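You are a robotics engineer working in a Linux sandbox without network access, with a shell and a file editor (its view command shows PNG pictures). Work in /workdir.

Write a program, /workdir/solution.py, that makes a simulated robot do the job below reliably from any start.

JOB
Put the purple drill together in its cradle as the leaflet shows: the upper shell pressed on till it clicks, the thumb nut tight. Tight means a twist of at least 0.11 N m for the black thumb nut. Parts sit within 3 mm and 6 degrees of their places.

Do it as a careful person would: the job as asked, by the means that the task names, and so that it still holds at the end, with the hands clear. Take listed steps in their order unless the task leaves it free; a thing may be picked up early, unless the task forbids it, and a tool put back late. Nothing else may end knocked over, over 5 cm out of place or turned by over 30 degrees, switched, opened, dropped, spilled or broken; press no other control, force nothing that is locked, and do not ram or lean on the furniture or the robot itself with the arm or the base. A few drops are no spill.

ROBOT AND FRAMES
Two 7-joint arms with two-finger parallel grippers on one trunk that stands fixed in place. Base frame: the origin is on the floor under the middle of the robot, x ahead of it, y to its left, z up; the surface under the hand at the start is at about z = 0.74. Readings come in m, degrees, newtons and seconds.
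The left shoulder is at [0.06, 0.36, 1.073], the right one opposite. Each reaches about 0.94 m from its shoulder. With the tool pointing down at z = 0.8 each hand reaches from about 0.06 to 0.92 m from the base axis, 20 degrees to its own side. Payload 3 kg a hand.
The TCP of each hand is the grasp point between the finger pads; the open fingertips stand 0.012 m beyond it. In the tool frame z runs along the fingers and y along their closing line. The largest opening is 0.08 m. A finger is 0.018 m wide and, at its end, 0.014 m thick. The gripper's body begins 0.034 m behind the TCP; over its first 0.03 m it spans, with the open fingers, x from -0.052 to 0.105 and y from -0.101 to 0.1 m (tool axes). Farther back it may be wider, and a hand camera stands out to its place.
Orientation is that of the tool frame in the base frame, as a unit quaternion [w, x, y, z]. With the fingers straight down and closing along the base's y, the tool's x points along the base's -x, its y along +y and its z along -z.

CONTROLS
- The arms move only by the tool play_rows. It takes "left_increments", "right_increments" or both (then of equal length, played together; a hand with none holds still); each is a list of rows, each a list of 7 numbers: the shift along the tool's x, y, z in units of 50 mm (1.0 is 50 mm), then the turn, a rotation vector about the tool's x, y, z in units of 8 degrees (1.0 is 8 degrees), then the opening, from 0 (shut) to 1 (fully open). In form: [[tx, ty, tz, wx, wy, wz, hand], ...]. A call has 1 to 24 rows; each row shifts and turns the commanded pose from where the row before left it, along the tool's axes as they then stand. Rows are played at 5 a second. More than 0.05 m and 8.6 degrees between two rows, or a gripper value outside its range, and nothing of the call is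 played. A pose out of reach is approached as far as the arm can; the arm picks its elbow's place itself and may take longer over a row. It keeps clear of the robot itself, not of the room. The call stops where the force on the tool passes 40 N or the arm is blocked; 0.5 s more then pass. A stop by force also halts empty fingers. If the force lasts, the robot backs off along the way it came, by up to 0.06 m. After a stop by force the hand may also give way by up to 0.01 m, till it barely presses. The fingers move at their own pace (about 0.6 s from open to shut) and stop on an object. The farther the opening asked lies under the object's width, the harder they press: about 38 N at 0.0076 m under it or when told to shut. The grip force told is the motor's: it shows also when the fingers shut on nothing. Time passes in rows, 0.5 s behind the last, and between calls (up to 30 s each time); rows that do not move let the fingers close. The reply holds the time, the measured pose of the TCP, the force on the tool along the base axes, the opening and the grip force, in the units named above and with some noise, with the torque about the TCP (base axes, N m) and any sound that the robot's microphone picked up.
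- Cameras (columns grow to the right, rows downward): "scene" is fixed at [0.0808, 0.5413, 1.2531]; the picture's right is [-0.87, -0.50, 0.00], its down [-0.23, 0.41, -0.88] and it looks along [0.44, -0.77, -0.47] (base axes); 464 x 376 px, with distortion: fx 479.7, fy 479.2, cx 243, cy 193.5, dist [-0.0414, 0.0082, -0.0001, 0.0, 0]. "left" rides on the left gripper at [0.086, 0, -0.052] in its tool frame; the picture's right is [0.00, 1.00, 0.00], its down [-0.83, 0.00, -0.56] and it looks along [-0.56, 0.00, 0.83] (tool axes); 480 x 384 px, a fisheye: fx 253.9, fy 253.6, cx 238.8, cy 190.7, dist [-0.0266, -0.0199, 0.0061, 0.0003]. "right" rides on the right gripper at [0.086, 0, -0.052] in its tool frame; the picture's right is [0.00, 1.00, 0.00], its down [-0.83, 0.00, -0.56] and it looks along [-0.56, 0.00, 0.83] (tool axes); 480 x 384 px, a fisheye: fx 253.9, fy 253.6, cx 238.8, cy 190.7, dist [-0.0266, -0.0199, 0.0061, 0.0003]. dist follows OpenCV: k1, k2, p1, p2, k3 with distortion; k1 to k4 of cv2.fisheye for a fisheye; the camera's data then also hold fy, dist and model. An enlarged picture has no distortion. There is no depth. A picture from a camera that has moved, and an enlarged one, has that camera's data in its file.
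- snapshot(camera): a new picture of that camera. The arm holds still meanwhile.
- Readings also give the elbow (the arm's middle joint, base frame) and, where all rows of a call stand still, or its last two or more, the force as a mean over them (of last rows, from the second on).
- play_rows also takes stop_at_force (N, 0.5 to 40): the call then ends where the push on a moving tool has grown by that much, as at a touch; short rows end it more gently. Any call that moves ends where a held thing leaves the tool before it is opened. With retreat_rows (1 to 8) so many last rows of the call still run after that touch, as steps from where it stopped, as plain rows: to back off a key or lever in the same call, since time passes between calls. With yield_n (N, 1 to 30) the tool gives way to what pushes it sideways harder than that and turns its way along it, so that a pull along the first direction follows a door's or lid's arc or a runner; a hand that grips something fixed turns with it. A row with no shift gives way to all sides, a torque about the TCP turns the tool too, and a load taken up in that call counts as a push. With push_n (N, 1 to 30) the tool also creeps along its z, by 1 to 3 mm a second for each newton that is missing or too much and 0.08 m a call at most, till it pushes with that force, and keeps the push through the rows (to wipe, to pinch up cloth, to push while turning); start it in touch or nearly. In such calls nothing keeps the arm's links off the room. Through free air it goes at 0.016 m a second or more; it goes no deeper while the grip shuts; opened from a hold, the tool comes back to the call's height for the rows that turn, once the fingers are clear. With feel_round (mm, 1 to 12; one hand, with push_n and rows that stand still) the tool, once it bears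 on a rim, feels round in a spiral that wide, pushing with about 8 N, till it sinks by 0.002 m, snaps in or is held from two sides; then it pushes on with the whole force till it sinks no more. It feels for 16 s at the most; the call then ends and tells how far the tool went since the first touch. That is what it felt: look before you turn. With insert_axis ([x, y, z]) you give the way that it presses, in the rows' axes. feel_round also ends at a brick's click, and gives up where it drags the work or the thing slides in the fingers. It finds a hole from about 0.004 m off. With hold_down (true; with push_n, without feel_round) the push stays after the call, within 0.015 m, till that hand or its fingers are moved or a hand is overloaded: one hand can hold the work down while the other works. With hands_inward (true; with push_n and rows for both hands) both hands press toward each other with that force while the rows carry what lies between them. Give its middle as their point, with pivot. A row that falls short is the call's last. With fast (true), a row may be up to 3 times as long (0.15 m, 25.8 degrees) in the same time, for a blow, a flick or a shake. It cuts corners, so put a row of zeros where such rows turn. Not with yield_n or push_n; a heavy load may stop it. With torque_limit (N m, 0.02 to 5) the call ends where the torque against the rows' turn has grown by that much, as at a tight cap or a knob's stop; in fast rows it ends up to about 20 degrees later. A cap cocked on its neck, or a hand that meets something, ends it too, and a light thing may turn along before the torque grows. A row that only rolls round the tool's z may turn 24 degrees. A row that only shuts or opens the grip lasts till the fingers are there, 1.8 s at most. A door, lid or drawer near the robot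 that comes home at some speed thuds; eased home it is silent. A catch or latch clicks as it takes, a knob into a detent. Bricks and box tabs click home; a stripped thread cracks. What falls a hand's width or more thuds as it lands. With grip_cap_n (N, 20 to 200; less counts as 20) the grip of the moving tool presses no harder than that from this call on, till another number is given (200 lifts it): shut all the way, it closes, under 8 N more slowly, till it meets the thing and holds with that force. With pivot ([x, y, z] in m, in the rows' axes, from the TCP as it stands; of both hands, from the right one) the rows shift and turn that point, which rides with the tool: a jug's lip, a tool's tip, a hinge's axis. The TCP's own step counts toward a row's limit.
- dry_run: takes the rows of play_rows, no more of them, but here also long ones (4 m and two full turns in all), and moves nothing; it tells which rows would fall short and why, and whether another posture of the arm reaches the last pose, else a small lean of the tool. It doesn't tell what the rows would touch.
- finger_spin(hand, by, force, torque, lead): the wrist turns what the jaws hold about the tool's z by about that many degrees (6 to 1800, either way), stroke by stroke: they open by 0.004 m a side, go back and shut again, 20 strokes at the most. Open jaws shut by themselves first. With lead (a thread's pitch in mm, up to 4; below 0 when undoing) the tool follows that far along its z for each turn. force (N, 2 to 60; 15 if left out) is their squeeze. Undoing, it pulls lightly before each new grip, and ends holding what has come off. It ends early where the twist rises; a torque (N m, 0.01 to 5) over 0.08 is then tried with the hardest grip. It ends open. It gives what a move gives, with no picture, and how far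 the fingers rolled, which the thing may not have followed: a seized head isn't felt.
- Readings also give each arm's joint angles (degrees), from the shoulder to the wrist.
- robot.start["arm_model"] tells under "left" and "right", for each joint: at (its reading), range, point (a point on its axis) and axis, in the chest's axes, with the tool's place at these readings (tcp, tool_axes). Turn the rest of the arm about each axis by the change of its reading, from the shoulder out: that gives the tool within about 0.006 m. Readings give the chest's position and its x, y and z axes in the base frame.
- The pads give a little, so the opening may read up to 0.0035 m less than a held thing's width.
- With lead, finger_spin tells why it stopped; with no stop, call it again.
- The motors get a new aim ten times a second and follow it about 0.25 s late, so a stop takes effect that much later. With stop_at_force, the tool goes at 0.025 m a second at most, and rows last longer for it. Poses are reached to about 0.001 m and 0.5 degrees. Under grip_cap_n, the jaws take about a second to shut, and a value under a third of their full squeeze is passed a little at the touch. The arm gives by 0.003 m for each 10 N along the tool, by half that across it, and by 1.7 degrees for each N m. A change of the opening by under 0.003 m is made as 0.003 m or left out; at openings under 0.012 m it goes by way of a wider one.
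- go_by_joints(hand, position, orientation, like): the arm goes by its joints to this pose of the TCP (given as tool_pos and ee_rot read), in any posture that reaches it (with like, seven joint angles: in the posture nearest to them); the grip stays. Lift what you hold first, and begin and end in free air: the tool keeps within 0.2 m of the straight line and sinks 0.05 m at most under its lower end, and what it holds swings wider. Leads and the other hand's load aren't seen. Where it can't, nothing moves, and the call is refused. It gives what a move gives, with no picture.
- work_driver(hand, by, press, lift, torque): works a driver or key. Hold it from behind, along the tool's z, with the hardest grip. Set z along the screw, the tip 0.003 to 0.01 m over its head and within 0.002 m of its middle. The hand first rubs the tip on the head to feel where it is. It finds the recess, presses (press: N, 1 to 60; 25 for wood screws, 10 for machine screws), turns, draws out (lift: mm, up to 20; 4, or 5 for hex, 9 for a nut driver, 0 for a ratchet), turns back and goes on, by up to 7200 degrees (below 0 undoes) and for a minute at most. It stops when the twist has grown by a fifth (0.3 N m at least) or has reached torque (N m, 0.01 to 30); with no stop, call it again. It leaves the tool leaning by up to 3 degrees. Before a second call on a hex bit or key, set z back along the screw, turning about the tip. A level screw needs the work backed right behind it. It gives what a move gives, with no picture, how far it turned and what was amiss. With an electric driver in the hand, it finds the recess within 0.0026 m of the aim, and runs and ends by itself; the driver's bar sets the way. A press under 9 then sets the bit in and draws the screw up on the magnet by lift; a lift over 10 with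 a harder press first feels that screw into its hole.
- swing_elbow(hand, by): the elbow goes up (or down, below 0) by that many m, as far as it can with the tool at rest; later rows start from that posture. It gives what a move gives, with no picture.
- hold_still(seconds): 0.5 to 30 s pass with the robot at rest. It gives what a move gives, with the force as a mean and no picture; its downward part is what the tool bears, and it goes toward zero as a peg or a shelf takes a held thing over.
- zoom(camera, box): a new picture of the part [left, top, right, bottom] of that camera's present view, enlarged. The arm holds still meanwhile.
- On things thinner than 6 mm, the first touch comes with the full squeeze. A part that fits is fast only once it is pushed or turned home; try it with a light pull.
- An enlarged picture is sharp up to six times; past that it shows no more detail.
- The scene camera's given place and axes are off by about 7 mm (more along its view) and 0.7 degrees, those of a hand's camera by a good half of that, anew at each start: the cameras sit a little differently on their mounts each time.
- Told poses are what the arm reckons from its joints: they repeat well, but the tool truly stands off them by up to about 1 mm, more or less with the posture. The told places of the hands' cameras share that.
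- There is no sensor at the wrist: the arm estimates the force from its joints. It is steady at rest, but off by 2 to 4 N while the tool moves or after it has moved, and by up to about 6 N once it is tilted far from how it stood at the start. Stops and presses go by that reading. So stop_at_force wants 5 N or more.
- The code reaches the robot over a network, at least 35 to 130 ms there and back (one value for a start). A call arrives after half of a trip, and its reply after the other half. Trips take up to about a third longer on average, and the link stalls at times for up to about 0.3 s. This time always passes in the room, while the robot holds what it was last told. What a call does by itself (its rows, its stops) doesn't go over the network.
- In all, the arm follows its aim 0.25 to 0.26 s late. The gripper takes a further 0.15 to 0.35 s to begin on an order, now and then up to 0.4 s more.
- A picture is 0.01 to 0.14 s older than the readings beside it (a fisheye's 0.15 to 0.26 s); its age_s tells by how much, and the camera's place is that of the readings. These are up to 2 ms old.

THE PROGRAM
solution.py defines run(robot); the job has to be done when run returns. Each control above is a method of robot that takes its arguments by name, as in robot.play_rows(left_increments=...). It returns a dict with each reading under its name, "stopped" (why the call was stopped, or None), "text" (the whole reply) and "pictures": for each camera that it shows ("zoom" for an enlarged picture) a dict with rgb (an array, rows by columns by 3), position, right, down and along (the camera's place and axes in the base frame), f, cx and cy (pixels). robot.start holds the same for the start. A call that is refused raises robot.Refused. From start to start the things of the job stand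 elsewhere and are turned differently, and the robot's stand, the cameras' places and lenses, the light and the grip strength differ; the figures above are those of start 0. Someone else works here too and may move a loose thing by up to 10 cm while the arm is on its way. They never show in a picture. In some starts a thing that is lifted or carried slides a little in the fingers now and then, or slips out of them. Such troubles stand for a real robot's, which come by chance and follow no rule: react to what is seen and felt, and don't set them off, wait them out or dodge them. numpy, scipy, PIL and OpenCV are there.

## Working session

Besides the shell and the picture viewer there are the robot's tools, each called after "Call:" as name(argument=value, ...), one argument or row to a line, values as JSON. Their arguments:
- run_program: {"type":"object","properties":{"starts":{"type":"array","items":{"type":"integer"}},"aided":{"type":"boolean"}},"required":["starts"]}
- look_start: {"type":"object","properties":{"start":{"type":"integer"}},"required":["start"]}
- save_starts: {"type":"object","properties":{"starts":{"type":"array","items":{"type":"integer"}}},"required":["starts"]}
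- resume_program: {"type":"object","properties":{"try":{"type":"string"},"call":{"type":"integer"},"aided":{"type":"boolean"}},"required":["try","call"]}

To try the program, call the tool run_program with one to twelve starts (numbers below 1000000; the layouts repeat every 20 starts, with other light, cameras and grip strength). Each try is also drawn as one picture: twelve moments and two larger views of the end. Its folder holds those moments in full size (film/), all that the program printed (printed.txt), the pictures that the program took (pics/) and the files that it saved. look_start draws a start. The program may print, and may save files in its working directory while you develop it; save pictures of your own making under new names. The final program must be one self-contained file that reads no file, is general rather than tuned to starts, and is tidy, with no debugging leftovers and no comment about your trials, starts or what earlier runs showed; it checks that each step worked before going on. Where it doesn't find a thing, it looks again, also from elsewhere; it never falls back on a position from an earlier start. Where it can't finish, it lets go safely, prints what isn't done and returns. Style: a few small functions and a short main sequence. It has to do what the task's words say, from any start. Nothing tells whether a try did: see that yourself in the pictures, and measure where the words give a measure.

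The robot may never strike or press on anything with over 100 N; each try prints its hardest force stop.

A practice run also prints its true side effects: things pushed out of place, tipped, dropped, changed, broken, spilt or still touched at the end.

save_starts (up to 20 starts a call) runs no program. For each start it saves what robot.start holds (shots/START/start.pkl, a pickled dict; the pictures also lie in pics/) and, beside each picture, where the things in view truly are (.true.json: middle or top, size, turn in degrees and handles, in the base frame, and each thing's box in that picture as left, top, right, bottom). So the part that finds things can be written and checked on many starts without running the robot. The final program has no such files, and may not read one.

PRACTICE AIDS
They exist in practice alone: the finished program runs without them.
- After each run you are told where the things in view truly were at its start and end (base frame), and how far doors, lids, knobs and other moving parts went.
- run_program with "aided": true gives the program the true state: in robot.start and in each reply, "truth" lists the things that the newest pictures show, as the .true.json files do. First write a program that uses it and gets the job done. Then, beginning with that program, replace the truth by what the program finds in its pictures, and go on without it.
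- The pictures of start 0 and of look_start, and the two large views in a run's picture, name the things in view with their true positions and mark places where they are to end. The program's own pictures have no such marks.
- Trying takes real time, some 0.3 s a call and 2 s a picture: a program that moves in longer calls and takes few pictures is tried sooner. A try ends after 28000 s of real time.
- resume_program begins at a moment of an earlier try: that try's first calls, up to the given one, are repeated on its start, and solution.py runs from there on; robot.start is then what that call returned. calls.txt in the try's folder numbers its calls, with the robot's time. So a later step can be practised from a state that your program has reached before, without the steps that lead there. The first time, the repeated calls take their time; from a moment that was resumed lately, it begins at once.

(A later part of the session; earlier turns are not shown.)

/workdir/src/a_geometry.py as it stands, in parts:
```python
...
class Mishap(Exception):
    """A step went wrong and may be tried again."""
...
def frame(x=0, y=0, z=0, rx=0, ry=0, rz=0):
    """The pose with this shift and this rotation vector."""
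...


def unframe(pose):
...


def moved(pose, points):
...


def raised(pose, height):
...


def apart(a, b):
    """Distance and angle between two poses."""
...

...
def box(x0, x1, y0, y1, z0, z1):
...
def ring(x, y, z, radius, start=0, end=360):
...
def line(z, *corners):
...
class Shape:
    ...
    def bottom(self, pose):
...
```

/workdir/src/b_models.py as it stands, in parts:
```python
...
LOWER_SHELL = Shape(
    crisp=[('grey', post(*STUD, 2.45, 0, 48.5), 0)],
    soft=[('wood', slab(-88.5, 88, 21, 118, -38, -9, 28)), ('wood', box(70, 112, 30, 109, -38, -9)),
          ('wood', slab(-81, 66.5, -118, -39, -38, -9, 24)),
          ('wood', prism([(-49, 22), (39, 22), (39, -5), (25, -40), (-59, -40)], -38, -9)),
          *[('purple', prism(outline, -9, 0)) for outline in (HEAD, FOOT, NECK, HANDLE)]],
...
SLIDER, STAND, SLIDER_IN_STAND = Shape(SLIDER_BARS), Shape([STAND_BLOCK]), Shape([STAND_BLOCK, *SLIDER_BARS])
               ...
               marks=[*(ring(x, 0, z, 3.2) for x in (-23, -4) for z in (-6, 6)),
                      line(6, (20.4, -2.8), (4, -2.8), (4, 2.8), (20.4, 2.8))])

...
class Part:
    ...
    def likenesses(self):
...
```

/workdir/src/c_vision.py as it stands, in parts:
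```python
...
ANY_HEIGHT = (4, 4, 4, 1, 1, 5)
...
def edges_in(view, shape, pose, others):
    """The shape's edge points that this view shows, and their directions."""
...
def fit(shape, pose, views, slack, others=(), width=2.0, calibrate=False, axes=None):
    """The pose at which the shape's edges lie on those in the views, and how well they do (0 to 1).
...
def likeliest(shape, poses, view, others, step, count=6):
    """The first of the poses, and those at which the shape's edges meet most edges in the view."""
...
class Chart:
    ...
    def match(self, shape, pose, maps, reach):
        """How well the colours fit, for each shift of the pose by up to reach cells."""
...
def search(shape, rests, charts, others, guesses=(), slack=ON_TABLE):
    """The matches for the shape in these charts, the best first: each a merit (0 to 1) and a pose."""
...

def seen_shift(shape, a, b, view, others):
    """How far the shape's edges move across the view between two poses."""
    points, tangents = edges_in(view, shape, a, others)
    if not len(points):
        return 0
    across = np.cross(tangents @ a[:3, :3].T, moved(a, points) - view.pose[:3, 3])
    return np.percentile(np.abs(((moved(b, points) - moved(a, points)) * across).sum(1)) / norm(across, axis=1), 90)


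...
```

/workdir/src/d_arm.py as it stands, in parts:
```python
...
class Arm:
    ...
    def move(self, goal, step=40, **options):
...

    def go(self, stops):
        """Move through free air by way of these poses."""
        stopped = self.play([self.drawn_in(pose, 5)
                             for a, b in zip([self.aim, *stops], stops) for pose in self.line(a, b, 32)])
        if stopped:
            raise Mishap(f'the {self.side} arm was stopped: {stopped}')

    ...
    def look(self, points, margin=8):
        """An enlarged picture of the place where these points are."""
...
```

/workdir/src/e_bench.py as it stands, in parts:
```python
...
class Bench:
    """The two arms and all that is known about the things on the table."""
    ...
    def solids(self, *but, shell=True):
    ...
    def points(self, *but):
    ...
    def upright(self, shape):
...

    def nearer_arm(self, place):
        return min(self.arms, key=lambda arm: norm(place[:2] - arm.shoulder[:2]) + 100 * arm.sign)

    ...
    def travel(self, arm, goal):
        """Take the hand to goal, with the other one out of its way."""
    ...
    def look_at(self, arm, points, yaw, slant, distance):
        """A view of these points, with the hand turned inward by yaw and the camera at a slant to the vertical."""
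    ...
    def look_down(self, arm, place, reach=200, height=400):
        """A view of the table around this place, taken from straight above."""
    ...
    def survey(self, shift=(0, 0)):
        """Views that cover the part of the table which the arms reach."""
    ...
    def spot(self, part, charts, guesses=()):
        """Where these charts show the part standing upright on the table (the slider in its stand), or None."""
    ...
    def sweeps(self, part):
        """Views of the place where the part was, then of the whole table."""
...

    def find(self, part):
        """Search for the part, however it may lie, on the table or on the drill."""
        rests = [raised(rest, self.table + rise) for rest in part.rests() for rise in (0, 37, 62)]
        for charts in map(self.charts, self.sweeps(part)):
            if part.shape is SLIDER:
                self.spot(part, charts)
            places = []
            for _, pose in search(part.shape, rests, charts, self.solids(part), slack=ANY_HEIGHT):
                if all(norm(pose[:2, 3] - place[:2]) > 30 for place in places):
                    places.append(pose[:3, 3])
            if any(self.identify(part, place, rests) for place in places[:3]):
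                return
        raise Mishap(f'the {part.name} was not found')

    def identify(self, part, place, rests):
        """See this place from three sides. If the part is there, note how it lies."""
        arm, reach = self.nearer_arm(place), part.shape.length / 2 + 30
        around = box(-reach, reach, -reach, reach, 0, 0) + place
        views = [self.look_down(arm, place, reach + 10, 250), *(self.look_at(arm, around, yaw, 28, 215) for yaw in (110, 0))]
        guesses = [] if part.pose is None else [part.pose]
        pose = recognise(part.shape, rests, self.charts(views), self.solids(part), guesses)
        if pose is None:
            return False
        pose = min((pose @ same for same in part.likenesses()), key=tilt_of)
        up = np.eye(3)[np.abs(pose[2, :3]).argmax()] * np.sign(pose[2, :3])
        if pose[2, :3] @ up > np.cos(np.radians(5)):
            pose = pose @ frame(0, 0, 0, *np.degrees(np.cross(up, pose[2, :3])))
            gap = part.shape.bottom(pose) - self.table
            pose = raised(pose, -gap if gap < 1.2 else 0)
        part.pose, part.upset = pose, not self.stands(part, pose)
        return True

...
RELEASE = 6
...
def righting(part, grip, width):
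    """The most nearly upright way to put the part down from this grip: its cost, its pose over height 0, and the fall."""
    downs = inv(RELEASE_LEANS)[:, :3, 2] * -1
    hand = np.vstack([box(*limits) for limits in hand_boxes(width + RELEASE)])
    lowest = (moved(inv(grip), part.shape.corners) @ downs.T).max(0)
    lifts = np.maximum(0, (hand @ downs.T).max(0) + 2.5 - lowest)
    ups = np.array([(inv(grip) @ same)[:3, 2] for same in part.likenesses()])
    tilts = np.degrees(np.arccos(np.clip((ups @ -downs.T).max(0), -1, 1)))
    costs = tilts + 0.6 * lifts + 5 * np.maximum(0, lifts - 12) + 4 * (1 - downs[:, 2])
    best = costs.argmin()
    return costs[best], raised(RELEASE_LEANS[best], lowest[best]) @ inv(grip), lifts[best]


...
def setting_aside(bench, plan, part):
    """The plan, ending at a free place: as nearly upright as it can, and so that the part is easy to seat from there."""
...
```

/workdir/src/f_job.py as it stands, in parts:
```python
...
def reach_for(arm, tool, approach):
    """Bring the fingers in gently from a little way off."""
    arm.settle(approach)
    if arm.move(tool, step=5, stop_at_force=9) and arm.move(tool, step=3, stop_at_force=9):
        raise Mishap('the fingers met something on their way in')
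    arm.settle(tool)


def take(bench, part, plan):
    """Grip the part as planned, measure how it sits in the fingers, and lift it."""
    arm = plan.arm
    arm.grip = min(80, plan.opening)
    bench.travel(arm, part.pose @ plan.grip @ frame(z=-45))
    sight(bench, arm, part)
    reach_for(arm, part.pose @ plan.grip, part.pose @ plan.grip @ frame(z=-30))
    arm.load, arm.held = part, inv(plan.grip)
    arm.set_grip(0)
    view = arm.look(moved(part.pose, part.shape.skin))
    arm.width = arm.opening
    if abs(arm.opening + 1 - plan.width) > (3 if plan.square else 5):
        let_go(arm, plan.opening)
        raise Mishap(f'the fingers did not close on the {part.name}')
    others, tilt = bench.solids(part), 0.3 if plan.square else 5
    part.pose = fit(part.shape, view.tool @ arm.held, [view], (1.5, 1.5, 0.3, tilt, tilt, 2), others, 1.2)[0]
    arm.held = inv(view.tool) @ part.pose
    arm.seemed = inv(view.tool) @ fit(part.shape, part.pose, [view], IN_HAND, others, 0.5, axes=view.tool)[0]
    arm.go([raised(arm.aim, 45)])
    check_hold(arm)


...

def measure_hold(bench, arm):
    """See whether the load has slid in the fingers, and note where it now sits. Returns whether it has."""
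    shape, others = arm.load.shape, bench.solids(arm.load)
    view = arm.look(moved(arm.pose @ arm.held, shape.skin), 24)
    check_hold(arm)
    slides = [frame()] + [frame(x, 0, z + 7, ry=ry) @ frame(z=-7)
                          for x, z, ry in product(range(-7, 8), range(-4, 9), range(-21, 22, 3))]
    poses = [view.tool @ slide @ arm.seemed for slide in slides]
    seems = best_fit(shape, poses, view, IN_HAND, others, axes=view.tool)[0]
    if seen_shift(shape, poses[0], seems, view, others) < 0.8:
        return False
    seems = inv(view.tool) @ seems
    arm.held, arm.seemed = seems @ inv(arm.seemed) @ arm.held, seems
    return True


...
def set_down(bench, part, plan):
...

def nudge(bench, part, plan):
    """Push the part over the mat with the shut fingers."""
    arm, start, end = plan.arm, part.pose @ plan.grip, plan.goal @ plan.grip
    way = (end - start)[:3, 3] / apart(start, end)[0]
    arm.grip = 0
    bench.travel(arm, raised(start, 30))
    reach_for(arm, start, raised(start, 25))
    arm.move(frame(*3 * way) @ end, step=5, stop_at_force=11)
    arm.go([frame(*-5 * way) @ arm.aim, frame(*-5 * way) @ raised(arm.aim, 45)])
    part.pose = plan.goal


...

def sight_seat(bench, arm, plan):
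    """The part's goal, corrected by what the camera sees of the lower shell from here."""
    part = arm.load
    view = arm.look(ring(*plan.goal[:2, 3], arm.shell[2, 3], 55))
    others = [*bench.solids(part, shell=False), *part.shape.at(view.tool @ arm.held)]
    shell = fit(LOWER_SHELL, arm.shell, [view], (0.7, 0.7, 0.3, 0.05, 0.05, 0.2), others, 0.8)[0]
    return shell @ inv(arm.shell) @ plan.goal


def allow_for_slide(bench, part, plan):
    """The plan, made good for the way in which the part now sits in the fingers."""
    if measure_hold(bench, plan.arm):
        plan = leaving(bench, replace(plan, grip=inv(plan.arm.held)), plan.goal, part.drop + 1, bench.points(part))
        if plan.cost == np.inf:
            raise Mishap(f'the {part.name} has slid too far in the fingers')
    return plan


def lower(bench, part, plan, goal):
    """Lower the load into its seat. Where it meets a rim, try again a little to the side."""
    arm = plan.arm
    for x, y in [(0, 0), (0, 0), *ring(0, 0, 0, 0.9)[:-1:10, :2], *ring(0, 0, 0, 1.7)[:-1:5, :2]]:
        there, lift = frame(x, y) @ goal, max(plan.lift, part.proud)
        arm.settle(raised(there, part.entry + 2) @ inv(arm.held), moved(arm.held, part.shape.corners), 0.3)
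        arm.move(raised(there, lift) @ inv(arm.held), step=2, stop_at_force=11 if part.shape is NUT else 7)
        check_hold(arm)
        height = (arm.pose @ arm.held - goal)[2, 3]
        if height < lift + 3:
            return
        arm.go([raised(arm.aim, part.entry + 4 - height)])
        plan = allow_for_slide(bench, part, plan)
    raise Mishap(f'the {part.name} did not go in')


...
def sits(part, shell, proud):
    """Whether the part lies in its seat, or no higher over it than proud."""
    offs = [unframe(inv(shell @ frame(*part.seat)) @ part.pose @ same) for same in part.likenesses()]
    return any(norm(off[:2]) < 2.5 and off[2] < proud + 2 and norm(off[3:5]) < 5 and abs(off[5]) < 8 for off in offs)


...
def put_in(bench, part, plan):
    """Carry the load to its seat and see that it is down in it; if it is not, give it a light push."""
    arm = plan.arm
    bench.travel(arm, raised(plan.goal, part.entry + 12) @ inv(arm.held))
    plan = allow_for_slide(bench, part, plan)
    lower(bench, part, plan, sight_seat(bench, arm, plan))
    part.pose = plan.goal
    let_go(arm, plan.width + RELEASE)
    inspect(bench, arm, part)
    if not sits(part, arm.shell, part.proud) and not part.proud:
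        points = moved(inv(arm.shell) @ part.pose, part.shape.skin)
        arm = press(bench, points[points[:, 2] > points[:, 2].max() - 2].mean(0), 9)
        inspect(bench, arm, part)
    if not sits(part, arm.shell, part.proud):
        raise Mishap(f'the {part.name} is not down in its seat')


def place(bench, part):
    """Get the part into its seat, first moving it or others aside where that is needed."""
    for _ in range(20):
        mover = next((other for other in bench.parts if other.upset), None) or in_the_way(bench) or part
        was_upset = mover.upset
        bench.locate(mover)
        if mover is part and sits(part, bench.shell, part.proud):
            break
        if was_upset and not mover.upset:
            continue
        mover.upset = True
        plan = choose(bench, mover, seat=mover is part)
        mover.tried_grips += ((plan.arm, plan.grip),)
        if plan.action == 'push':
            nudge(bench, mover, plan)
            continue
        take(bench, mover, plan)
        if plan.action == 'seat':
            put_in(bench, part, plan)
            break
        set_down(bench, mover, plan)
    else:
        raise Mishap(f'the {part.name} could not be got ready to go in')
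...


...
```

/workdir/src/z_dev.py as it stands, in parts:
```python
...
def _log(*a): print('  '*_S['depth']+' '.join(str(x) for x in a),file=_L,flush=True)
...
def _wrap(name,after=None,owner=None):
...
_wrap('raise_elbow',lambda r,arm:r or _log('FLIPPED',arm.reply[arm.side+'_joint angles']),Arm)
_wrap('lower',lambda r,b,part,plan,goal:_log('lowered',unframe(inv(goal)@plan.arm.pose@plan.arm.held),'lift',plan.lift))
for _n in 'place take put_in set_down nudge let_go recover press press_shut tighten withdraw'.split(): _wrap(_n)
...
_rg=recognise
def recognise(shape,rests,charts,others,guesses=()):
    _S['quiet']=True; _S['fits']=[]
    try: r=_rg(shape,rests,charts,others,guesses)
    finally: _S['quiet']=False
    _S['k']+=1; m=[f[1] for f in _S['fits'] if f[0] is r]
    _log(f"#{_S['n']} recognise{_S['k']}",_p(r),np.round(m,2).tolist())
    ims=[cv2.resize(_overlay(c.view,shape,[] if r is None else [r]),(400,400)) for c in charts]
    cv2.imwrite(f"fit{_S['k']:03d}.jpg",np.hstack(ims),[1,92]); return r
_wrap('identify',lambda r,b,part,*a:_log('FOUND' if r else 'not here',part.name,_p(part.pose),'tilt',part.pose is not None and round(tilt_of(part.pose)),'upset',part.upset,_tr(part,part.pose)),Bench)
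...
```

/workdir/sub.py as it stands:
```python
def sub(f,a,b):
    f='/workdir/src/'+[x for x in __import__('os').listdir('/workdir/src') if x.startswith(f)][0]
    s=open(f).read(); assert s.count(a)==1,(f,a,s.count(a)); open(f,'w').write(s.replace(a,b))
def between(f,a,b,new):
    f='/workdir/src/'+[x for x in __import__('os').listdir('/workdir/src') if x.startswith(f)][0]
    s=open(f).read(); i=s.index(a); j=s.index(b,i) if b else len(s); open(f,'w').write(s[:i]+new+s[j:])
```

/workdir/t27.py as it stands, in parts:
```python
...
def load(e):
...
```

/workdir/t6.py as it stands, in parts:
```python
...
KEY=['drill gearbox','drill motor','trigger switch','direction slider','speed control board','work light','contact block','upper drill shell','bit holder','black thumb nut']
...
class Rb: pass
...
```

```bash
cd /workdir && python - <<'E'
from sub import *
sub('b',"line(6, (20.4, -2.8), (4, -2.8), (4, 2.8), (20.4, 2.8))","line(7.5, (26, -0.55), (19.4, -1.9), (4, -1.9), (4, 1.9), (19.4, 1.9), (26, 0.55))")
between('c','def recognise(','def seen_shift','''def at_any_height(rests):
    """These ways of lying on the table, and the same on the open and on the shut drill."""
    return [raised(rest, rise) for rest in rests for rise in (0, 37, 62)]


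def recognise(shape, rests, charts, others, guesses=()):
    """The poses that fit a shape which may lie anyhow, the best first. The first chart is from above, the others at a slant."""
    views, starts, found = [chart.view for chart in charts], list(guesses), []
    for rest in rests:
        for _, pose in search(shape, at_any_height([rest]), charts[:1], others, slack=ANY_HEIGHT)[:4]:
            ray = charts[0].eye - pose[:3, 3]
            along = [frame(*ray / ray[2] * rise) @ pose for rise in sorted(range(-24, 25), key=abs)]
            starts += likeliest(shape, along, views[1], others, 2, count=2)
    for start in starts:
        pose, merit = fit(shape, start, views, (4, 4, 4, 10, 10, 10), others, width=2.5)
        if merit > 0.38:
            edges = sum(len(edges_in(view, shape, pose, others)[0]) for view in views)
            found.append((np.sqrt(edges) * (merit - 0.33), pose))
    return [pose for _, pose in sorted(found, key=lambda match: -match[0])]


''')
sub('d','''    def go(self, stops):''','''    def feel(self, goal, step, force):
        """Move gently till a touch. The force is a rough estimate, so a touch counts only if it comes twice."""
        return all(self.move(goal, step, stop_at_force=force) for _ in range(2))

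    def go(self, stops):''')
sub('e','''    def nearer_arm(''','''    def borne(self, part, pose):
        """Whether the table or some other thing would bear the part at this pose."""
        gap = part.shape.bottom(pose) - self.table
        others = KDTree(np.vstack([self.points(part), self.clutter]))
        return gap > -2.5 and (gap < 3.5 or others.query(moved(pose, part.shape.skin))[0].min() < 6)

    def nearer_arm(''')
between('e','    def find(self','        pose = min((pose @ same','''    def find(self, part):
        """Search for the part, however it may lie, on the table or on the drill."""
        rests = [raised(rest, self.table) for rest in part.rests()]
        guesses = [] if part.pose is None else [(0, part.pose)]
        for charts in map(self.charts, self.sweeps(part)):
            if part.shape is SLIDER:
                self.spot(part, charts)
            matches, places = search(part.shape, at_any_height(rests), charts, self.solids(part), slack=ANY_HEIGHT), []
            for _, pose in matches[:1] + guesses + matches[1:]:
                if all(norm(pose[:2, 3] - place[:2]) > 25 for place in places):
                    places.append(pose[:3, 3])
            if any(self.identify(part, place, rests) for place in places[:4]):
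                return
            guesses = []
        raise Mishap(f'the {part.name} was not found')

    def identify(self, part, place, rests):
        """See this place from three sides. If the part is there, note how it lies."""
        arm, reach = self.nearer_arm(place), part.shape.length / 2 + 30
        around = box(-reach, reach, -reach, reach, 0, 0) + place
        views = [self.look_down(arm, place, reach + 10, 250), *(self.look_at(arm, around, yaw, 28, 215) for yaw in (110, 0))]
        poses = recognise(part.shape, rests, self.charts(views), self.solids(part), [] if part.pose is None else [part.pose])
        pose = next((pose for pose in poses if self.borne(part, pose)), None)
        if pose is None:
            return False
''')
sub('e',"costs = tilts + 0.6 * lifts + 5 * np.maximum(0, lifts - 12) + 4","costs = tilts + 1.5 * lifts + 4 * np.maximum(0, lifts - 8) + 4")
sub('f',"    if arm.move(tool, step=5, stop_at_force=9) and arm.move(tool, step=3, stop_at_force=9):","    if arm.feel(tool, 5, 9):")
sub('f','''    measure_hold(bench, arm)
    arm.go([raised(plan.goal, 10) @ inv(arm.held)])
    arm.move(raised(plan.goal, 0.3) @ inv(arm.held), step=3, stop_at_force=8)
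''','''    if measure_hold(bench, arm):
        plan = setting_aside(bench, replace(plan, grip=inv(arm.held)), part)
        bench.travel(arm, raised(plan.goal, 30) @ inv(arm.held))
    arm.go([raised(plan.goal, 10) @ inv(arm.held)])
    arm.feel(raised(plan.goal, 0.3) @ inv(arm.held), 3, 8)
''')
sub('f',"    arm.move(frame(*3 * way) @ end, step=5, stop_at_force=11)","    arm.feel(frame(*3 * way) @ end, 5, 11)")
between('f','def sight_seat(','def allow_for_slide','''def sight_seat(bench, part, plan):
    """The plan, with its goal corrected by what the camera sees of the lower shell when the empty hand is over the seat."""
    arm = plan.arm
    arm.grip = plan.width + RELEASE
    bench.travel(arm, raised(plan.goal, part.entry + 12) @ plan.grip)
    view = arm.look(ring(*plan.goal[:2, 3], arm.shell[2, 3], max(55, part.shape.length / 2)))
    shell = fit(LOWER_SHELL, arm.shell, [view], (0.7, 0.7, 0.3, 0.05, 0.05, 0.2), bench.solids(shell=False), 0.8)[0]
    return replace(plan, goal=shell @ inv(arm.shell) @ plan.goal)


''')
sub('f','def lower(bench, part, plan, goal):','def lower(bench, part, plan):')
sub('f','''    arm = plan.arm
    for x, y in [(0, 0), (0, 0),''','''    arm, goal = plan.arm, plan.goal
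    for x, y in [(0, 0), (0, 0),''')
sub('f','''    plan = allow_for_slide(bench, part, plan)
    lower(bench, part, plan, sight_seat(bench, arm, plan))
''','''    lower(bench, part, allow_for_slide(bench, part, plan))
''')
sub('f',"norm(off[:2]) < 2.5 and off[2] < proud + 2 and","norm(off[:2]) < 2.5 and -2.5 < off[2] < proud + 2 and")
sub('f','''        if plan.action == 'push':
            nudge(bench, mover, plan)
            continue
        take(bench, mover, plan)
        if plan.action == 'seat':
            put_in(bench, part, plan)
            break
        set_down(bench, mover, plan)
''','''        if plan.action == 'seat':
            put_in(bench, part, sight_seat(bench, part, plan))
            break
        (nudge if plan.action == 'push' else set_aside)(bench, mover, plan)
''')
sub('f','''def nudge(''','''def set_aside(bench, part, plan):
    take(bench, part, plan)
    set_down(bench, part, plan)


def nudge(''')
sub('f','''    """Carry the load to its seat and see that it is down in it; if it is not, give it a light push."""
    arm = plan.arm
''','''    """Carry the part to its seat and see that it is down in it; if it is not, give it a light push."""
    arm = plan.arm
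    take(bench, part, plan)
''')
sub('z',"_wrap('lower',lambda r,b,part,plan,goal:_log('lowered',unframe(inv(goal)@plan.arm.pose@plan.arm.held),'lift',plan.lift))","_wrap('lower',lambda r,b,part,plan:_log('lowered',unframe(inv(plan.goal)@plan.arm.pose@plan.arm.held),'lift',plan.lift))")
sub('z','''    _S['k']+=1; m=[f[1] for f in _S['fits'] if f[0] is r]
''','''    R=r; r=R[0] if R else None
    _S['k']+=1; m=[f[1] for f in _S['fits'] if f[0] is r]
''')
sub('z',"np.hstack(ims),[1,92]); return r","np.hstack(ims),[1,92]); return R")
E
cat t6.py; ls t*.py | wc -l; grep -l "survey(" t*.py
```

```text
from dev import *
import sys
KEY=['drill gearbox','drill motor','trigger switch','direction slider','speed control board','work light','contact block','upper drill shell','bit holder','black thumb nut']
CL=pickle.load(open('tmp/clutter.pkl','rb'))
class Rb: pass
def bench_of(s):
    r=Rb(); r.start=pickle.load(open(f'shots/{s}/start.pkl','rb')); b=Bench(r); V,T=survey(s)
    b.shell=T['lower drill shell']; b.stand=T['direction slider']; b.clutter=CL[s]
    for a in b.arms: a.shell=b.shell
    for p,k in zip(b.parts,KEY): p.pose=T[k]
    return b
def desc(p,m):
    z=(m.pose@p.grip)[:3,:3].T@[0,0,-1]
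    o=f'{p.arm.side[0].upper()}{p.cost:.0f}'+(f' p{-np.degrees(np.arcsin(z[0])):.0f}' if abs(z[0])>.01 else '')+(f' r{np.degrees(np.arcsin(z[1])):.0f}' if abs(z[1])>.01 else '')
    if p.action=='push': return o+f' PUSH{(p.goal-m.pose)[:2,3].round()}'
    return o+(f' l{p.lift}' if p.lift else '')+(f' s{(p.opening-p.width)/2:.1f}' if p.opening-p.width<7.9 else '')
def simulate(b,o):
    t0=time.time(); ok=True
    for part in b.parts:
        o+='|'
        try:
            for k in range(8):
                aside=in_the_way(b); m=aside or part
                p=choose(b,m,aside is None); d=desc(p,m); m.pose=p.goal
                if p.cost>25 or p.action!='seat': o+=m.name.split()[-1][:3]+' '+d
                if p.action=='seat': break
                o+=' >> '
            else: o+='LOOP'; ok=False
        except Mishap: o+=m.name+' NONE'; ok=False
        part.pose=b.shell@frame(*part.seat); part.seated=True
    print(o,f'{time.time()-t0:.0f}s',flush=True); return ok
if __name__=='__main__':
  for s in map(int,sys.argv[1:]): simulate(bench_of(s),f'{s:2d}')
31
t1.py
t3.py
t4.py
t5.py
t6.py
t8.py
```

```bash
cd /workdir && cat > t32.py <<'E'
"survey detection on all layouts"
from t6 import *
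for s in map(int,sys.argv[1:]):
    r=Rb(); r.start=pickle.load(open(f'shots/{s}/start.pkl','rb')); b=Bench(r); V,T=survey(s); t0=time.time()
    ch=b.charts(V); m=search(LOWER_SHELL,[b.upright(LOWER_SHELL)],ch,[],slack=(6,6,8,.3,.3,5))
    o=f'{s:2d} shell {m[0][0]:.2f} {norm((m[0][1]-T["lower drill shell"])[:2,3]):.0f} |'; b.shell=T['lower drill shell']
    for part in sorted(b.parts,key=lambda p:-p.shape.length):
        shape=SLIDER_IN_STAND if part.shape is SLIDER else part.shape; t=T[KEY[b.parts.index(part)]]
        M=search(shape,[b.upright(shape)],ch,b.solids(part))
        err=lambda p:min(apart(p@x,t)[0]+apart(p@x,t)[1]/3 for x in part.likenesses() if x[2,2]>.9)
        g=[a for a,p in M if err(p)<14]; w=[a for a,p in M if err(p)>=14]
        o+=f" {part.name.split()[-1][:3]} {g[0] if g else 0:.2f}"+(f"/{w[0]:.2f}" if w else '')+('!!' if not g or (w and w[0]>g[0]) else '')
        part.pose=M[0][1] if M else None
        if shape is SLIDER_IN_STAND and M: b.stand=M[0][1]
    print(o,f'{time.time()-t0:.0f}s',flush=True)
E
export OMP_NUM_THREADS=1; (python t32.py 0 1 2 3 4 5 6 7 8 9 > tmp/o1 & python t32.py 10 11 12 13 14 15 16 17 18 19 > tmp/o2; wait); cat tmp/o1 tmp/o2
```

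```text
 0 shell 0.55 2 | she 0.43 gea 0.45 mot 0.44/0.26 hol 0.64/0.51 sli 0.49 swi 0.58 boa 0.53 blo 0.56 lig 0.71/0.24 nut 0.55 36s
 1 shell 0.52 6 | she 0.51 gea 0.46 mot 0.51/0.29 hol 0.59/0.46 sli 0.57/0.25 swi 0.65 boa 0.65 blo 0.58 lig 0.59/0.27 nut 0.60/0.32 32s
 2 shell 0.53 3 | she 0.50 gea 0.45 mot 0.52/0.33 hol 0.69/0.53 sli 0.57 swi 0.60 boa 0.49 blo 0.51 lig 0.62/0.38 nut 0.64 30s
 3 shell 0.61 3 | she 0.47 gea 0.49 mot 0.47/0.23 hol 0.64/0.53 sli 0.48/0.24 swi 0.58 boa 0.56 blo 0.61 lig 0.67/0.25 nut 0.60 33s
 4 shell 0.61 4 | she 0.50 gea 0.49/0.21 mot 0.45/0.23 hol 0.66/0.52 sli 0.54/0.22 swi 0.57 boa 0.62 blo 0.61 lig 0.69/0.21 nut 0.59/0.23 33s
 5 shell 0.56 3 | she 0.51 gea 0.28 mot 0.35/0.30 hol 0.53/0.59!! sli 0.40/0.21 swi 0.44 boa 0.59/0.21 blo 0.49 lig 0.67/0.50 nut 0.55/0.23 33s
 6 shell 0.54 6 | she 0.46 gea 0.42 mot 0.43/0.23 hol 0.69/0.54 sli 0.45/0.24 swi 0.54 boa 0.53/0.23 blo 0.52/0.33 lig 0.63/0.21 nut 0.55/0.23 32s
 7 shell 0.54 8 | she 0.40 gea 0.44/0.25 mot 0.48/0.28 hol 0.61/0.51 sli 0.49 swi 0.58 boa 0.53 blo 0.57/0.32 lig 0.60/0.33 nut 0.54/0.26 31s
 8 shell 0.49 4 | she 0.41 gea 0.38 mot 0.42/0.22 hol 0.38/0.42!! sli 0.41 swi 0.51 boa 0.58 blo 0.42/0.31 lig 0.53/0.28 nut 0.46 33s
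 9 shell 0.42 3 | she 0.44 gea 0.36 mot 0.48/0.29 hol 0.53/0.42 sli 0.49/0.22 swi 0.54 boa 0.61/0.22 blo 0.63 lig 0.67/0.29 nut 0.58/0.20 37s
10 shell 0.54 2 | she 0.42 gea 0.49 mot 0.43/0.31 hol 0.71/0.54 sli 0.52/0.25 swi 0.51 boa 0.63 blo 0.51/0.23 lig 0.70/0.20 nut 0.57/0.23 32s
11 shell 0.56 2 | she 0.37 gea 0.51 mot 0.49 hol 0.55/0.45 sli 0.49/0.21 swi 0.53 boa 0.66 blo 0.45 lig 0.65 nut 0.53/0.26 34s
12 shell 0.58 1 | she 0.45 gea 0.43 mot 0.43/0.21 hol 0.64/0.52 sli 0.42/0.27 swi 0.54/0.27 boa 0.68 blo 0.56 lig 0.59/0.22 nut 0.37 32s
13 shell 0.53 5 | she 0.40/0.27 gea 0.47 mot 0.45/0.27 hol 0.56/0.45 sli 0.47 swi 0.56/0.34 boa 0.52 blo 0.46/0.36 lig 0.61 nut 0.53 34s
14 shell 0.58 3 | she 0.51 gea 0.44 mot 0.48/0.25 hol 0.60/0.50 sli 0.56/0.25 swi 0.55 boa 0.61 blo 0.53/0.36 lig 0.64/0.25 nut 0.55 33s
15 shell 0.55 6 | she 0.48 gea 0.38 mot 0.46/0.27 hol 0.67/0.54 sli 0.43/0.25 swi 0.59 boa 0.59 blo 0.51 lig 0.63 nut 0.57 31s
16 shell 0.59 5 | she 0.44 gea 0.37 mot 0.46/0.26 hol 0.60/0.51 sli 0.45/0.28 swi 0.57 boa 0.60/0.21 blo 0.54 lig 0.71/0.25 nut 0.47/0.27 31s
17 shell 0.58 1 | she 0.58 gea 0.55 mot 0.58/0.33 hol 0.73/0.57 sli 0.52/0.22 swi 0.66 boa 0.51/0.30 blo 0.60 lig 0.58/0.28 nut 0.65 32s
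18 shell 0.59 5 | she 0.47 gea 0.50/0.21 mot 0.53/0.30 hol 0.67/0.55 sli 0.50/0.22 swi 0.53 boa 0.52/0.23 blo 0.64/0.21 lig 0.52/0.22 nut 0.62/0.20 34s
19 shell 0.57 7 | she 0.53 gea 0.43 mot 0.52/0.32 hol 0.65/0.50 sli 0.50/0.24 swi 0.67 boa 0.62/0.23 blo 0.58/0.48 lig 0.65/0.48 nut 0.55/0.20 36s
```

```bash
cd /workdir && ./mk && nproc
```

```text
2
```

Call:
run_program(
  starts=[1,12,18,19,5,13],
  aided=true,
)

```text
start 1: the program ran to its end; ended at 1143 s after 656 calls; force stops 0; side effects: none; picture: runs/027_start1/film.png
truly, at the start (base frame, m): drill motor middle [0.449, -0.162, 0.758], turned 41.0 degrees; drill gearbox middle [0.732, -0.201, 0.762], turned -99.0 degrees; trigger switch middle [0.642, -0.271, 0.752], turned 113.0 degrees; speed control board middle [0.647, -0.34, 0.751], turned -12.0 degrees; contact block middle [0.878, -0.2, 0.751], turned -73.0 degrees; work light middle [0.713, -0.088, 0.75], turned 98.0 degrees; direction slider middle [0.583, -0.123, 0.769], turned -100.0 degrees; bit holder middle [0.518, -0.016, 0.746], turned -115.0 degrees; upper drill shell middle [0.683, 0.217, 0.755], turned 89.0 degrees; black thumb nut middle [0.551, -0.374, 0.749], turned 149.0 degrees; lower drill shell middle [0.67, 0.047, 0.79], turned -90.0 degrees; slider stand middle [0.583, -0.123, 0.752], turned -100.0 degrees; purple drill leaflet middle [0.923, 0.087, 0.873], turned -90.0 degrees; battery cell middle [0.642, 0.443, 0.766], turned 90.0 degrees; battery cell middle [0.588, 0.443, 0.766], turned 90.0 degrees; battery cover middle [0.755, 0.47, 0.776], turned -90.0 degrees
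truly, at the end (base frame, m): drill motor middle [0.741, 0.072, 0.779], turned -90.0 degrees; drill gearbox middle [0.74, -0.03, 0.779], turned -90.0 degrees; trigger switch middle [0.685, 0.039, 0.779], turned -90.0 degrees; speed control board middle [0.638, 0.066, 0.779], turned -90.0 degrees; contact block middle [0.582, 0.06, 0.779], turned -90.0 degrees; work light middle [0.592, 0.012, 0.779], turned -90.0 degrees; direction slider middle [0.71, 0.047, 0.779], turned 90.0 degrees; bit holder middle [0.592, 0.071, 0.806], turned -90.0 degrees; upper drill shell middle [0.671, 0.048, 0.794], turned -90.0 degrees; black thumb nut middle [0.592, 0.094, 0.822], turned 80.0 degrees; battery cell middle [0.588, 0.443, 0.766], turned 90.0 degrees; battery cell middle [0.588, 0.497, 0.766], turned 90.0 degrees; cell stand middle [0.615, 0.47, 0.748], turned -90.0 degrees; battery cell middle [0.642, 0.443, 0.766], turned 90.0 degrees; battery cell middle [0.642, 0.497, 0.766], turned 90.0 degrees; battery case middle [0.65, 0.638, 0.761], turned -90.0 degrees
The drill is together.

start 12: the program ran to its end; ended at 1510 s after 887 calls; force stops 0; side effects: none; picture: runs/027_start12/film.png
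truly, at the start (base frame, m): drill motor middle [0.745, -0.158, 0.758], turned 87.0 degrees; drill gearbox middle [0.889, -0.326, 0.762], turned 7.0 degrees; trigger switch middle [0.697, -0.321, 0.752], turned -38.0 degrees; speed control board middle [0.587, -0.175, 0.751], turned -161.0 degrees; contact block middle [0.509, -0.236, 0.751], turned 153.0 degrees; work light middle [0.865, -0.134, 0.75], turned -144.0 degrees; direction slider middle [0.565, -0.086, 0.769], turned -64.0 degrees; bit holder middle [0.857, -0.419, 0.746], turned -180.0 degrees; upper drill shell middle [0.733, 0.167, 0.755], turned -82.0 degrees; black thumb nut middle [0.64, -0.015, 0.749], turned -159.0 degrees; lower drill shell middle [0.771, -0.003, 0.79], turned -90.0 degrees; slider stand middle [0.565, -0.086, 0.752], turned -64.0 degrees; battery cell middle [0.688, 0.393, 0.766], turned 90.0 degrees; battery cell middle [0.742, 0.393, 0.766], turned 90.0 degrees
truly, at the end (base frame, m): drill motor middle [0.84, 0.022, 0.779], turned -90.0 degrees; drill gearbox middle [0.84, -0.08, 0.779], turned -90.0 degrees; trigger switch middle [0.785, -0.012, 0.779], turned -90.0 degrees; speed control board middle [0.738, 0.015, 0.779], turned 90.0 degrees; contact block middle [0.682, 0.01, 0.779], turned -90.0 degrees; work light middle [0.692, -0.038, 0.779], turned -90.0 degrees; direction slider middle [0.811, -0.003, 0.779], turned -90.0 degrees; bit holder middle [0.692, 0.021, 0.806], turned -90.0 degrees; upper drill shell middle [0.771, -0.003, 0.794], turned -90.0 degrees; black thumb nut middle [0.692, 0.043, 0.822], turned 140.0 degrees; battery cell middle [0.688, 0.447, 0.766], turned 90.0 degrees; battery cell middle [0.688, 0.393, 0.766], turned 90.0 degrees
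Mishap: the right arm was stopped: stopped in row 6 (right hand): the held thing left the tool; the commanded pose is now the measured one
Mishap: the fingers met something on their way in
Mishap: the fingers met something on their way in
Mishap: the fingers met something on their way in
The drill is together.

start 18: the program ran to its end; ended at 1574 s after 1015 calls; force stops 0; side effects: none; picture: runs/027_start18/film.png
truly, at the start (base frame, m): drill motor middle [0.505, 0.034, 0.758], turned -46.0 degrees; drill gearbox middle [0.765, -0.36, 0.762], turned 45.0 degrees; trigger switch middle [0.716, -0.174, 0.752], turned -173.0 degrees; speed control board middle [0.822, 0.064, 0.751], turned 80.0 degrees; contact block middle [0.58, -0.254, 0.751], turned 168.0 degrees; work light middle [0.806, 0.017, 0.75], turned 105.0 degrees; direction slider middle [0.583, -0.078, 0.769], turned -86.0 degrees; bit holder middle [0.622, -0.409, 0.746], turned 67.0 degrees; upper drill shell middle [0.657, 0.26, 0.755], turned 142.0 degrees; black thumb nut middle [0.467, -0.114, 0.749], turned 156.0 degrees; slider stand middle [0.583, -0.078, 0.752], turned -86.0 degrees; lower drill shell middle [0.671, 0.047, 0.79], turned -90.0 degrees; battery cell middle [0.642, 0.443, 0.766], turned 90.0 degrees; battery cell middle [0.588, 0.443, 0.766], turned 90.0 degrees; battery cover middle [0.755, 0.47, 0.776], turned -90.0 degrees; purple drill leaflet middle [0.977, 0.02, 0.873], turned -89.0 degrees
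truly, at the end (base frame, m): drill motor middle [0.739, 0.071, 0.779], turned -90.0 degrees; drill gearbox middle [0.739, -0.03, 0.779], turned -91.0 degrees; trigger switch middle [0.684, 0.038, 0.779], turned -90.0 degrees; speed control board middle [0.638, 0.065, 0.779], turned 90.0 degrees; contact block middle [0.581, 0.059, 0.779], turned -90.0 degrees; work light middle [0.592, 0.011, 0.779], turned -90.0 degrees; direction slider middle [0.71, 0.046, 0.779], turned -90.0 degrees; bit holder middle [0.592, 0.07, 0.806], turned -90.0 degrees; upper drill shell middle [0.67, 0.047, 0.794], turned -90.0 degrees; black thumb nut middle [0.592, 0.093, 0.822], turned 59.0 degrees; battery cell middle [0.588, 0.443, 0.766], turned 90.0 degrees; battery cell middle [0.588, 0.497, 0.766], turned 90.0 degrees; cell stand middle [0.615, 0.47, 0.748], turned -90.0 degrees; battery cell middle [0.642, 0.443, 0.766], turned 90.0 degrees; battery cell middle [0.642, 0.497, 0.766], turned 90.0 degrees; battery case middle [0.65, 0.637, 0.761], turned -90.0 degrees
Mishap: the direction slider has slid too far in the fingers
The drill is together.

start 19: the program ran to its end; ended at 1364 s after 843 calls; force stops 1, the hardest at 40 N; side effects: none; picture: runs/027_start19/film.png
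truly, at the start (base frame, m): drill motor middle [0.429, -0.273, 0.758], turned 106.0 degrees; drill gearbox middle [0.866, -0.05, 0.762], turned 86.0 degrees; trigger switch middle [0.681, -0.266, 0.752], turned 133.0 degrees; speed control board middle [0.743, -0.343, 0.751], turned -129.0 degrees; contact block middle [0.473, -0.142, 0.751], turned -179.0 degrees; work light middle [0.577, 0.015, 0.75], turned -116.0 degrees; direction slider middle [0.509, -0.058, 0.769], turned -112.0 degrees; bit holder middle [0.833, -0.226, 0.746], turned 128.0 degrees; upper drill shell middle [0.635, 0.215, 0.755], turned 142.0 degrees; black thumb nut middle [0.667, -0.132, 0.749], turned 179.0 degrees; lower drill shell middle [0.721, -0.003, 0.79], turned -90.0 degrees; slider stand middle [0.509, -0.058, 0.752], turned -112.0 degrees; battery cell middle [0.692, 0.393, 0.766], turned 90.0 degrees; battery cell middle [0.638, 0.393, 0.766], turned 90.0 degrees; cell stand middle [0.665, 0.42, 0.748], turned -90.0 degrees; battery cover middle [0.805, 0.42, 0.776], turned -90.0 degrees
truly, at the end (base frame, m): drill motor middle [0.79, 0.021, 0.779], turned -90.0 degrees; drill gearbox middle [0.79, -0.08, 0.779], turned -90.0 degrees; trigger switch middle [0.735, -0.012, 0.779], turned -90.0 degrees; speed control board middle [0.688, 0.015, 0.779], turned 91.0 degrees; contact block middle [0.632, 0.009, 0.779], turned -90.0 degrees; work light middle [0.642, -0.039, 0.779], turned -90.0 degrees; direction slider middle [0.76, -0.003, 0.779], turned -90.0 degrees; bit holder middle [0.642, 0.02, 0.806], turned -90.0 degrees; upper drill shell middle [0.72, -0.003, 0.794], turned -90.0 degrees; black thumb nut middle [0.642, 0.043, 0.822], turned 96.0 degrees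; battery cell middle [0.638, 0.447, 0.766], turned 90.0 degrees; battery cell middle [0.638, 0.393, 0.766], turned 90.0 degrees; cell stand middle [0.665, 0.42, 0.748], turned -90.0 degrees; battery cell middle [0.692, 0.447, 0.766], turned 90.0 degrees; battery cell middle [0.692, 0.393, 0.766], turned 90.0 degrees
Mishap: the right arm was stopped: stopped in row 11 (right hand): the held thing left the tool; the commanded pose is now the measured one
The drill is together.

start 5: the program ran to its end; ended at 992 s after 619 calls; force stops 0; side effects: none; picture: runs/027_start5/film.png
truly, at the start (base frame, m): drill motor middle [0.622, -0.204, 0.758], turned -175.0 degrees; drill gearbox middle [0.783, -0.172, 0.762], turned -108.0 degrees; trigger switch middle [0.489, 0.003, 0.752], turned -45.0 degrees; speed control board middle [0.486, -0.096, 0.751], turned 91.0 degrees; contact block middle [0.683, -0.413, 0.751], turned -100.0 degrees; work light middle [0.449, -0.183, 0.75], turned -44.0 degrees; direction slider middle [0.617, -0.116, 0.769], turned -126.0 degrees; bit holder middle [0.776, -0.312, 0.746], turned 35.0 degrees; upper drill shell middle [0.681, 0.254, 0.755], turned 11.0 degrees; black thumb nut middle [0.848, -0.288, 0.749], turned 75.0 degrees; lower drill shell middle [0.67, 0.047, 0.79], turned -90.0 degrees; battery cell middle [0.642, 0.443, 0.766], turned 90.0 degrees; battery cell middle [0.588, 0.443, 0.766], turned 90.0 degrees; slider stand middle [0.617, -0.116, 0.752], turned -126.0 degrees; battery cover middle [0.755, 0.47, 0.776], turned -90.0 degrees; cell stand middle [0.615, 0.47, 0.748], turned -90.0 degrees
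truly, at the end (base frame, m): drill motor middle [0.741, 0.071, 0.779], turned -89.0 degrees; drill gearbox middle [0.74, -0.03, 0.779], turned -90.0 degrees; trigger switch middle [0.686, 0.039, 0.779], turned -90.0 degrees; speed control board middle [0.639, 0.065, 0.779], turned -90.0 degrees; contact block middle [0.583, 0.059, 0.779], turned -90.0 degrees; work light middle [0.593, 0.011, 0.779], turned -90.0 degrees; direction slider middle [0.71, 0.047, 0.779], turned -90.0 degrees; bit holder middle [0.592, 0.071, 0.806], turned -90.0 degrees; upper drill shell middle [0.671, 0.048, 0.794], turned -90.0 degrees; black thumb nut middle [0.593, 0.094, 0.822], turned 130.0 degrees; battery cell middle [0.588, 0.443, 0.766], turned 90.0 degrees; battery cell middle [0.588, 0.497, 0.766], turned 90.0 degrees; cell stand middle [0.615, 0.47, 0.748], turned -90.0 degrees; battery cell middle [0.642, 0.443, 0.766], turned 90.0 degrees; battery cell middle [0.642, 0.497, 0.766], turned 90.0 degrees; battery case middle [0.65, 0.638, 0.761], turned -90.0 degrees
The drill is together.

start 13: the program ran to its end; ended at 1042 s after 677 calls; force stops 0; side effects: none; picture: runs/027_start13/film.png
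truly, at the start (base frame, m): drill motor middle [0.759, 0.023, 0.758], turned 71.0 degrees; drill gearbox middle [0.664, -0.354, 0.762], turned -108.0 degrees; trigger switch middle [0.436, -0.106, 0.752], turned 12.0 degrees; speed control board middle [0.486, -0.371, 0.751], turned 126.0 degrees; contact block middle [0.708, -0.241, 0.751], turned 45.0 degrees; work light middle [0.732, -0.517, 0.75], turned 43.0 degrees; direction slider middle [0.529, -0.272, 0.769], turned -86.0 degrees; bit holder middle [0.575, -0.478, 0.746], turned 10.0 degrees; upper drill shell middle [0.531, 0.079, 0.755], turned -92.0 degrees; black thumb nut middle [0.762, -0.321, 0.749], turned 36.0 degrees; battery cell middle [0.592, 0.293, 0.766], turned 90.0 degrees; battery cover middle [0.705, 0.32, 0.776], turned -90.0 degrees; slider stand middle [0.529, -0.272, 0.752], turned -86.0 degrees; battery cell middle [0.538, 0.293, 0.766], turned 90.0 degrees; battery cell middle [0.592, 0.347, 0.766], turned 90.0 degrees; cell stand middle [0.565, 0.32, 0.748], turned -90.0 degrees
truly, at the end (base frame, m): drill motor middle [0.689, -0.078, 0.779], turned -91.0 degrees; drill gearbox middle [0.689, -0.18, 0.779], turned -90.0 degrees; trigger switch middle [0.634, -0.111, 0.779], turned -91.0 degrees; contact block middle [0.531, -0.091, 0.779], turned -90.0 degrees; work light middle [0.541, -0.139, 0.779], turned -90.0 degrees; direction slider middle [0.66, -0.103, 0.779], turned 90.0 degrees; bit holder middle [0.541, -0.08, 0.806], turned -90.0 degrees; upper drill shell middle [0.62, -0.102, 0.794], turned -90.0 degrees; black thumb nut middle [0.541, -0.056, 0.822], turned 133.0 degrees; battery cell middle [0.538, 0.347, 0.766], turned 90.0 degrees; battery cell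 middle [0.538, 0.293, 0.766], turned 90.0 degrees; battery case middle [0.6, 0.488, 0.761], turned -90.0 degrees; battery cell middle [0.592, 0.347, 0.766], turned 90.0 degrees; battery cell middle [0.538, 0.633, 0.766], turned 90.0 degrees; cell stand middle [0.565, 0.32, 0.748], turned -90.0 degrees; slider stand middle [0.529, -0.272, 0.752], turned -86.0 degrees
The drill is together.
```

```bash
cd /workdir && ./sm 027
```

```text
== 027_start1 #164 plan right cost 40 pitch -30 roll 17 w 0 open 0 lift 0 push  | FOUND contact block tilt 0 upset False err [-0.   0.4  0.5] yaw 0.1 tilt 0 | #436 touch | END 656 961s
== 027_start5 #201 hold13 SLID [-0.1 -0.6  1.5 -3.4  0.  -0.4] motor shift 1.35 | #251 hold19 SLID [  2.1  -0.1  11.1  -0.8 -13.7   0.2] trigger switch shift 12.06 | #467 touch | #470 hold50 SLID [ 0.4 -0.   0.4 -0.1 -4.  -0.4] upper shell shift 4.02 | END 619 808s
== 027_start12 #125 plan right cost 44 pitch 30 roll 9 w 0 open 0 lift 0 push  | FOUND work light tilt 0 upset False err [-0.5  0.1 -0.5] yaw 0.2 tilt 0 | #259 hold17 SLID [ 0.3  0.  -0.9  0.6 -1.   0.2] motor shift 1.17 | #272 plan left cost 73 pitch 6 roll -18 w 36 open 44 lift 16 seat  | #400 hold34 SLID [ 2.1 -0.1 -0.8 -0.4 -3.1  0.3] direction slider shift 0.81 | #406 touch | #491 the right arm was stopped: the held thing left the tool | FOUND work light tilt 0 upset False err [-0.3  0.5 -0.5] yaw 0.1 tilt 0 | #712 touch | #713 touch | #713 the fingers met something on their way in | FOUND thumb nut tilt 0 upset False err [-0.4 -0.4 -0.5] yaw 48.9 tilt 0 | #753 touch | #754 touch | #754 the fingers met something on their way in | FOUND thumb nut tilt 0 upset False err [-0.3 -0.4 -0.5] yaw -89.7 tilt 0 | #796 touch | #797 touch | #797 the fingers met something on their way in | FOUND thumb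 nut tilt 0 upset False err [-0.4 -0.4 -0.5] yaw -87.3 tilt 0 | END 887 1244s
== 027_start13 #206 plan left cost 62 pitch 6 roll 12 w 36 open 48 lift 13 seat  | #410 hold43 SLID [-1.3 -0.   0.2  0.   3.3 -0. ] work light shift 0.84 | END 677 858s
== 027_start18 #148 hold6 SLID [-2.3 -0.   0.3 -0.  -1.7 -0. ] speed board shift 1.66 | #166 plan left cost 62 pitch -15 roll -0 w 0 open 0 lift 0 push  | FOUND work light tilt 0 upset False err [ 0.1  0.4 -0.5] yaw -0.7 tilt 0 | #285 touch | #414 hold34 SLID [ 3.8  0.1 -0.7  0.3 -6.7  0.3] direction slider shift 0.97 | #414 the direction slider has slid too far in the fingers | FOUND direction slider tilt 90 upset True err [-0.6 -0.1 -0. ] yaw 0.3 tilt 90 | FOUND direction slider tilt 0 upset False err [ 0.2 -0.5 -0.5] yaw -179.7 tilt 180 | FOUND direction slider tilt 0 upset False err [ 0.2 -0.4 -0.5] yaw 0.4 tilt 180 | #616 inspect54 speed board [-0.1 -2.6  1.8 -1.6 -1.3 -0.3] 0.82 NOTSIT err [-2.7 -0.7  1.3] yaw 179.6 tilt 0 | #621 touch | #667 touch | #678 touch | #691 touch | #707 touch | #715 touch | #723 touch | #728 touch | #744 touch | #760 touch | #776 touch | END 1015 1240s
== 027_start19 #125 plan right cost 89 pitch -30 roll 9 w 0 open 0 lift 0 push  | FOUND gearbox tilt 0 upset False err [ 0.4 -1.1  0.6] yaw -0.8 tilt 0 | #160 plan right cost 69 pitch 18 roll 11 w 44 open 49 lift 0 set down  | #167 touch | #180 hold7 SLID [-0.5  0.4  0.4 -0.3  2.   0.8] gearbox shift 0.93 | #258 the right arm was stopped: the held thing left the tool | FOUND motor tilt 0 upset False err [ 0.3 -0.4  0.7] yaw -0.4 tilt 180 | #393 hold35 SLID [-0.   0.2  1.1  0.7 -1.   0.1] direction slider shift 0.98 | #455 touch | #511 hold51 SLID [ 0.8 -0.1  3.  -0.2  0.6 -0.5] work light shift 3.09 | FOUND contact block tilt 0 upset False err [ 0.8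 -0.   0.4] yaw -0.3 tilt 0 | #623 touch | #626 hold65 SLID [-0.2 -0.1  0.3  0.   1.6 -0. ] upper shell shift 1.03 | #639 touch | #655 touch | #671 touch | #687 touch | #825 inspect85 thumb nut [ 2.7 -0.3  3.9  0.1 -0.7  0.5] 0.58 NOTSIT err [ 0.4 -1.1  1.1] yaw -9.9 tilt 0 | #831 inspect86 thumb nut [ 2.5 -0.4  1.7 -0.2 -0.6  0.4] 0.56 NOTSIT err [ 0.4 -0.9  0.9] yaw 168.0 tilt 0 | END 843 1184s
```

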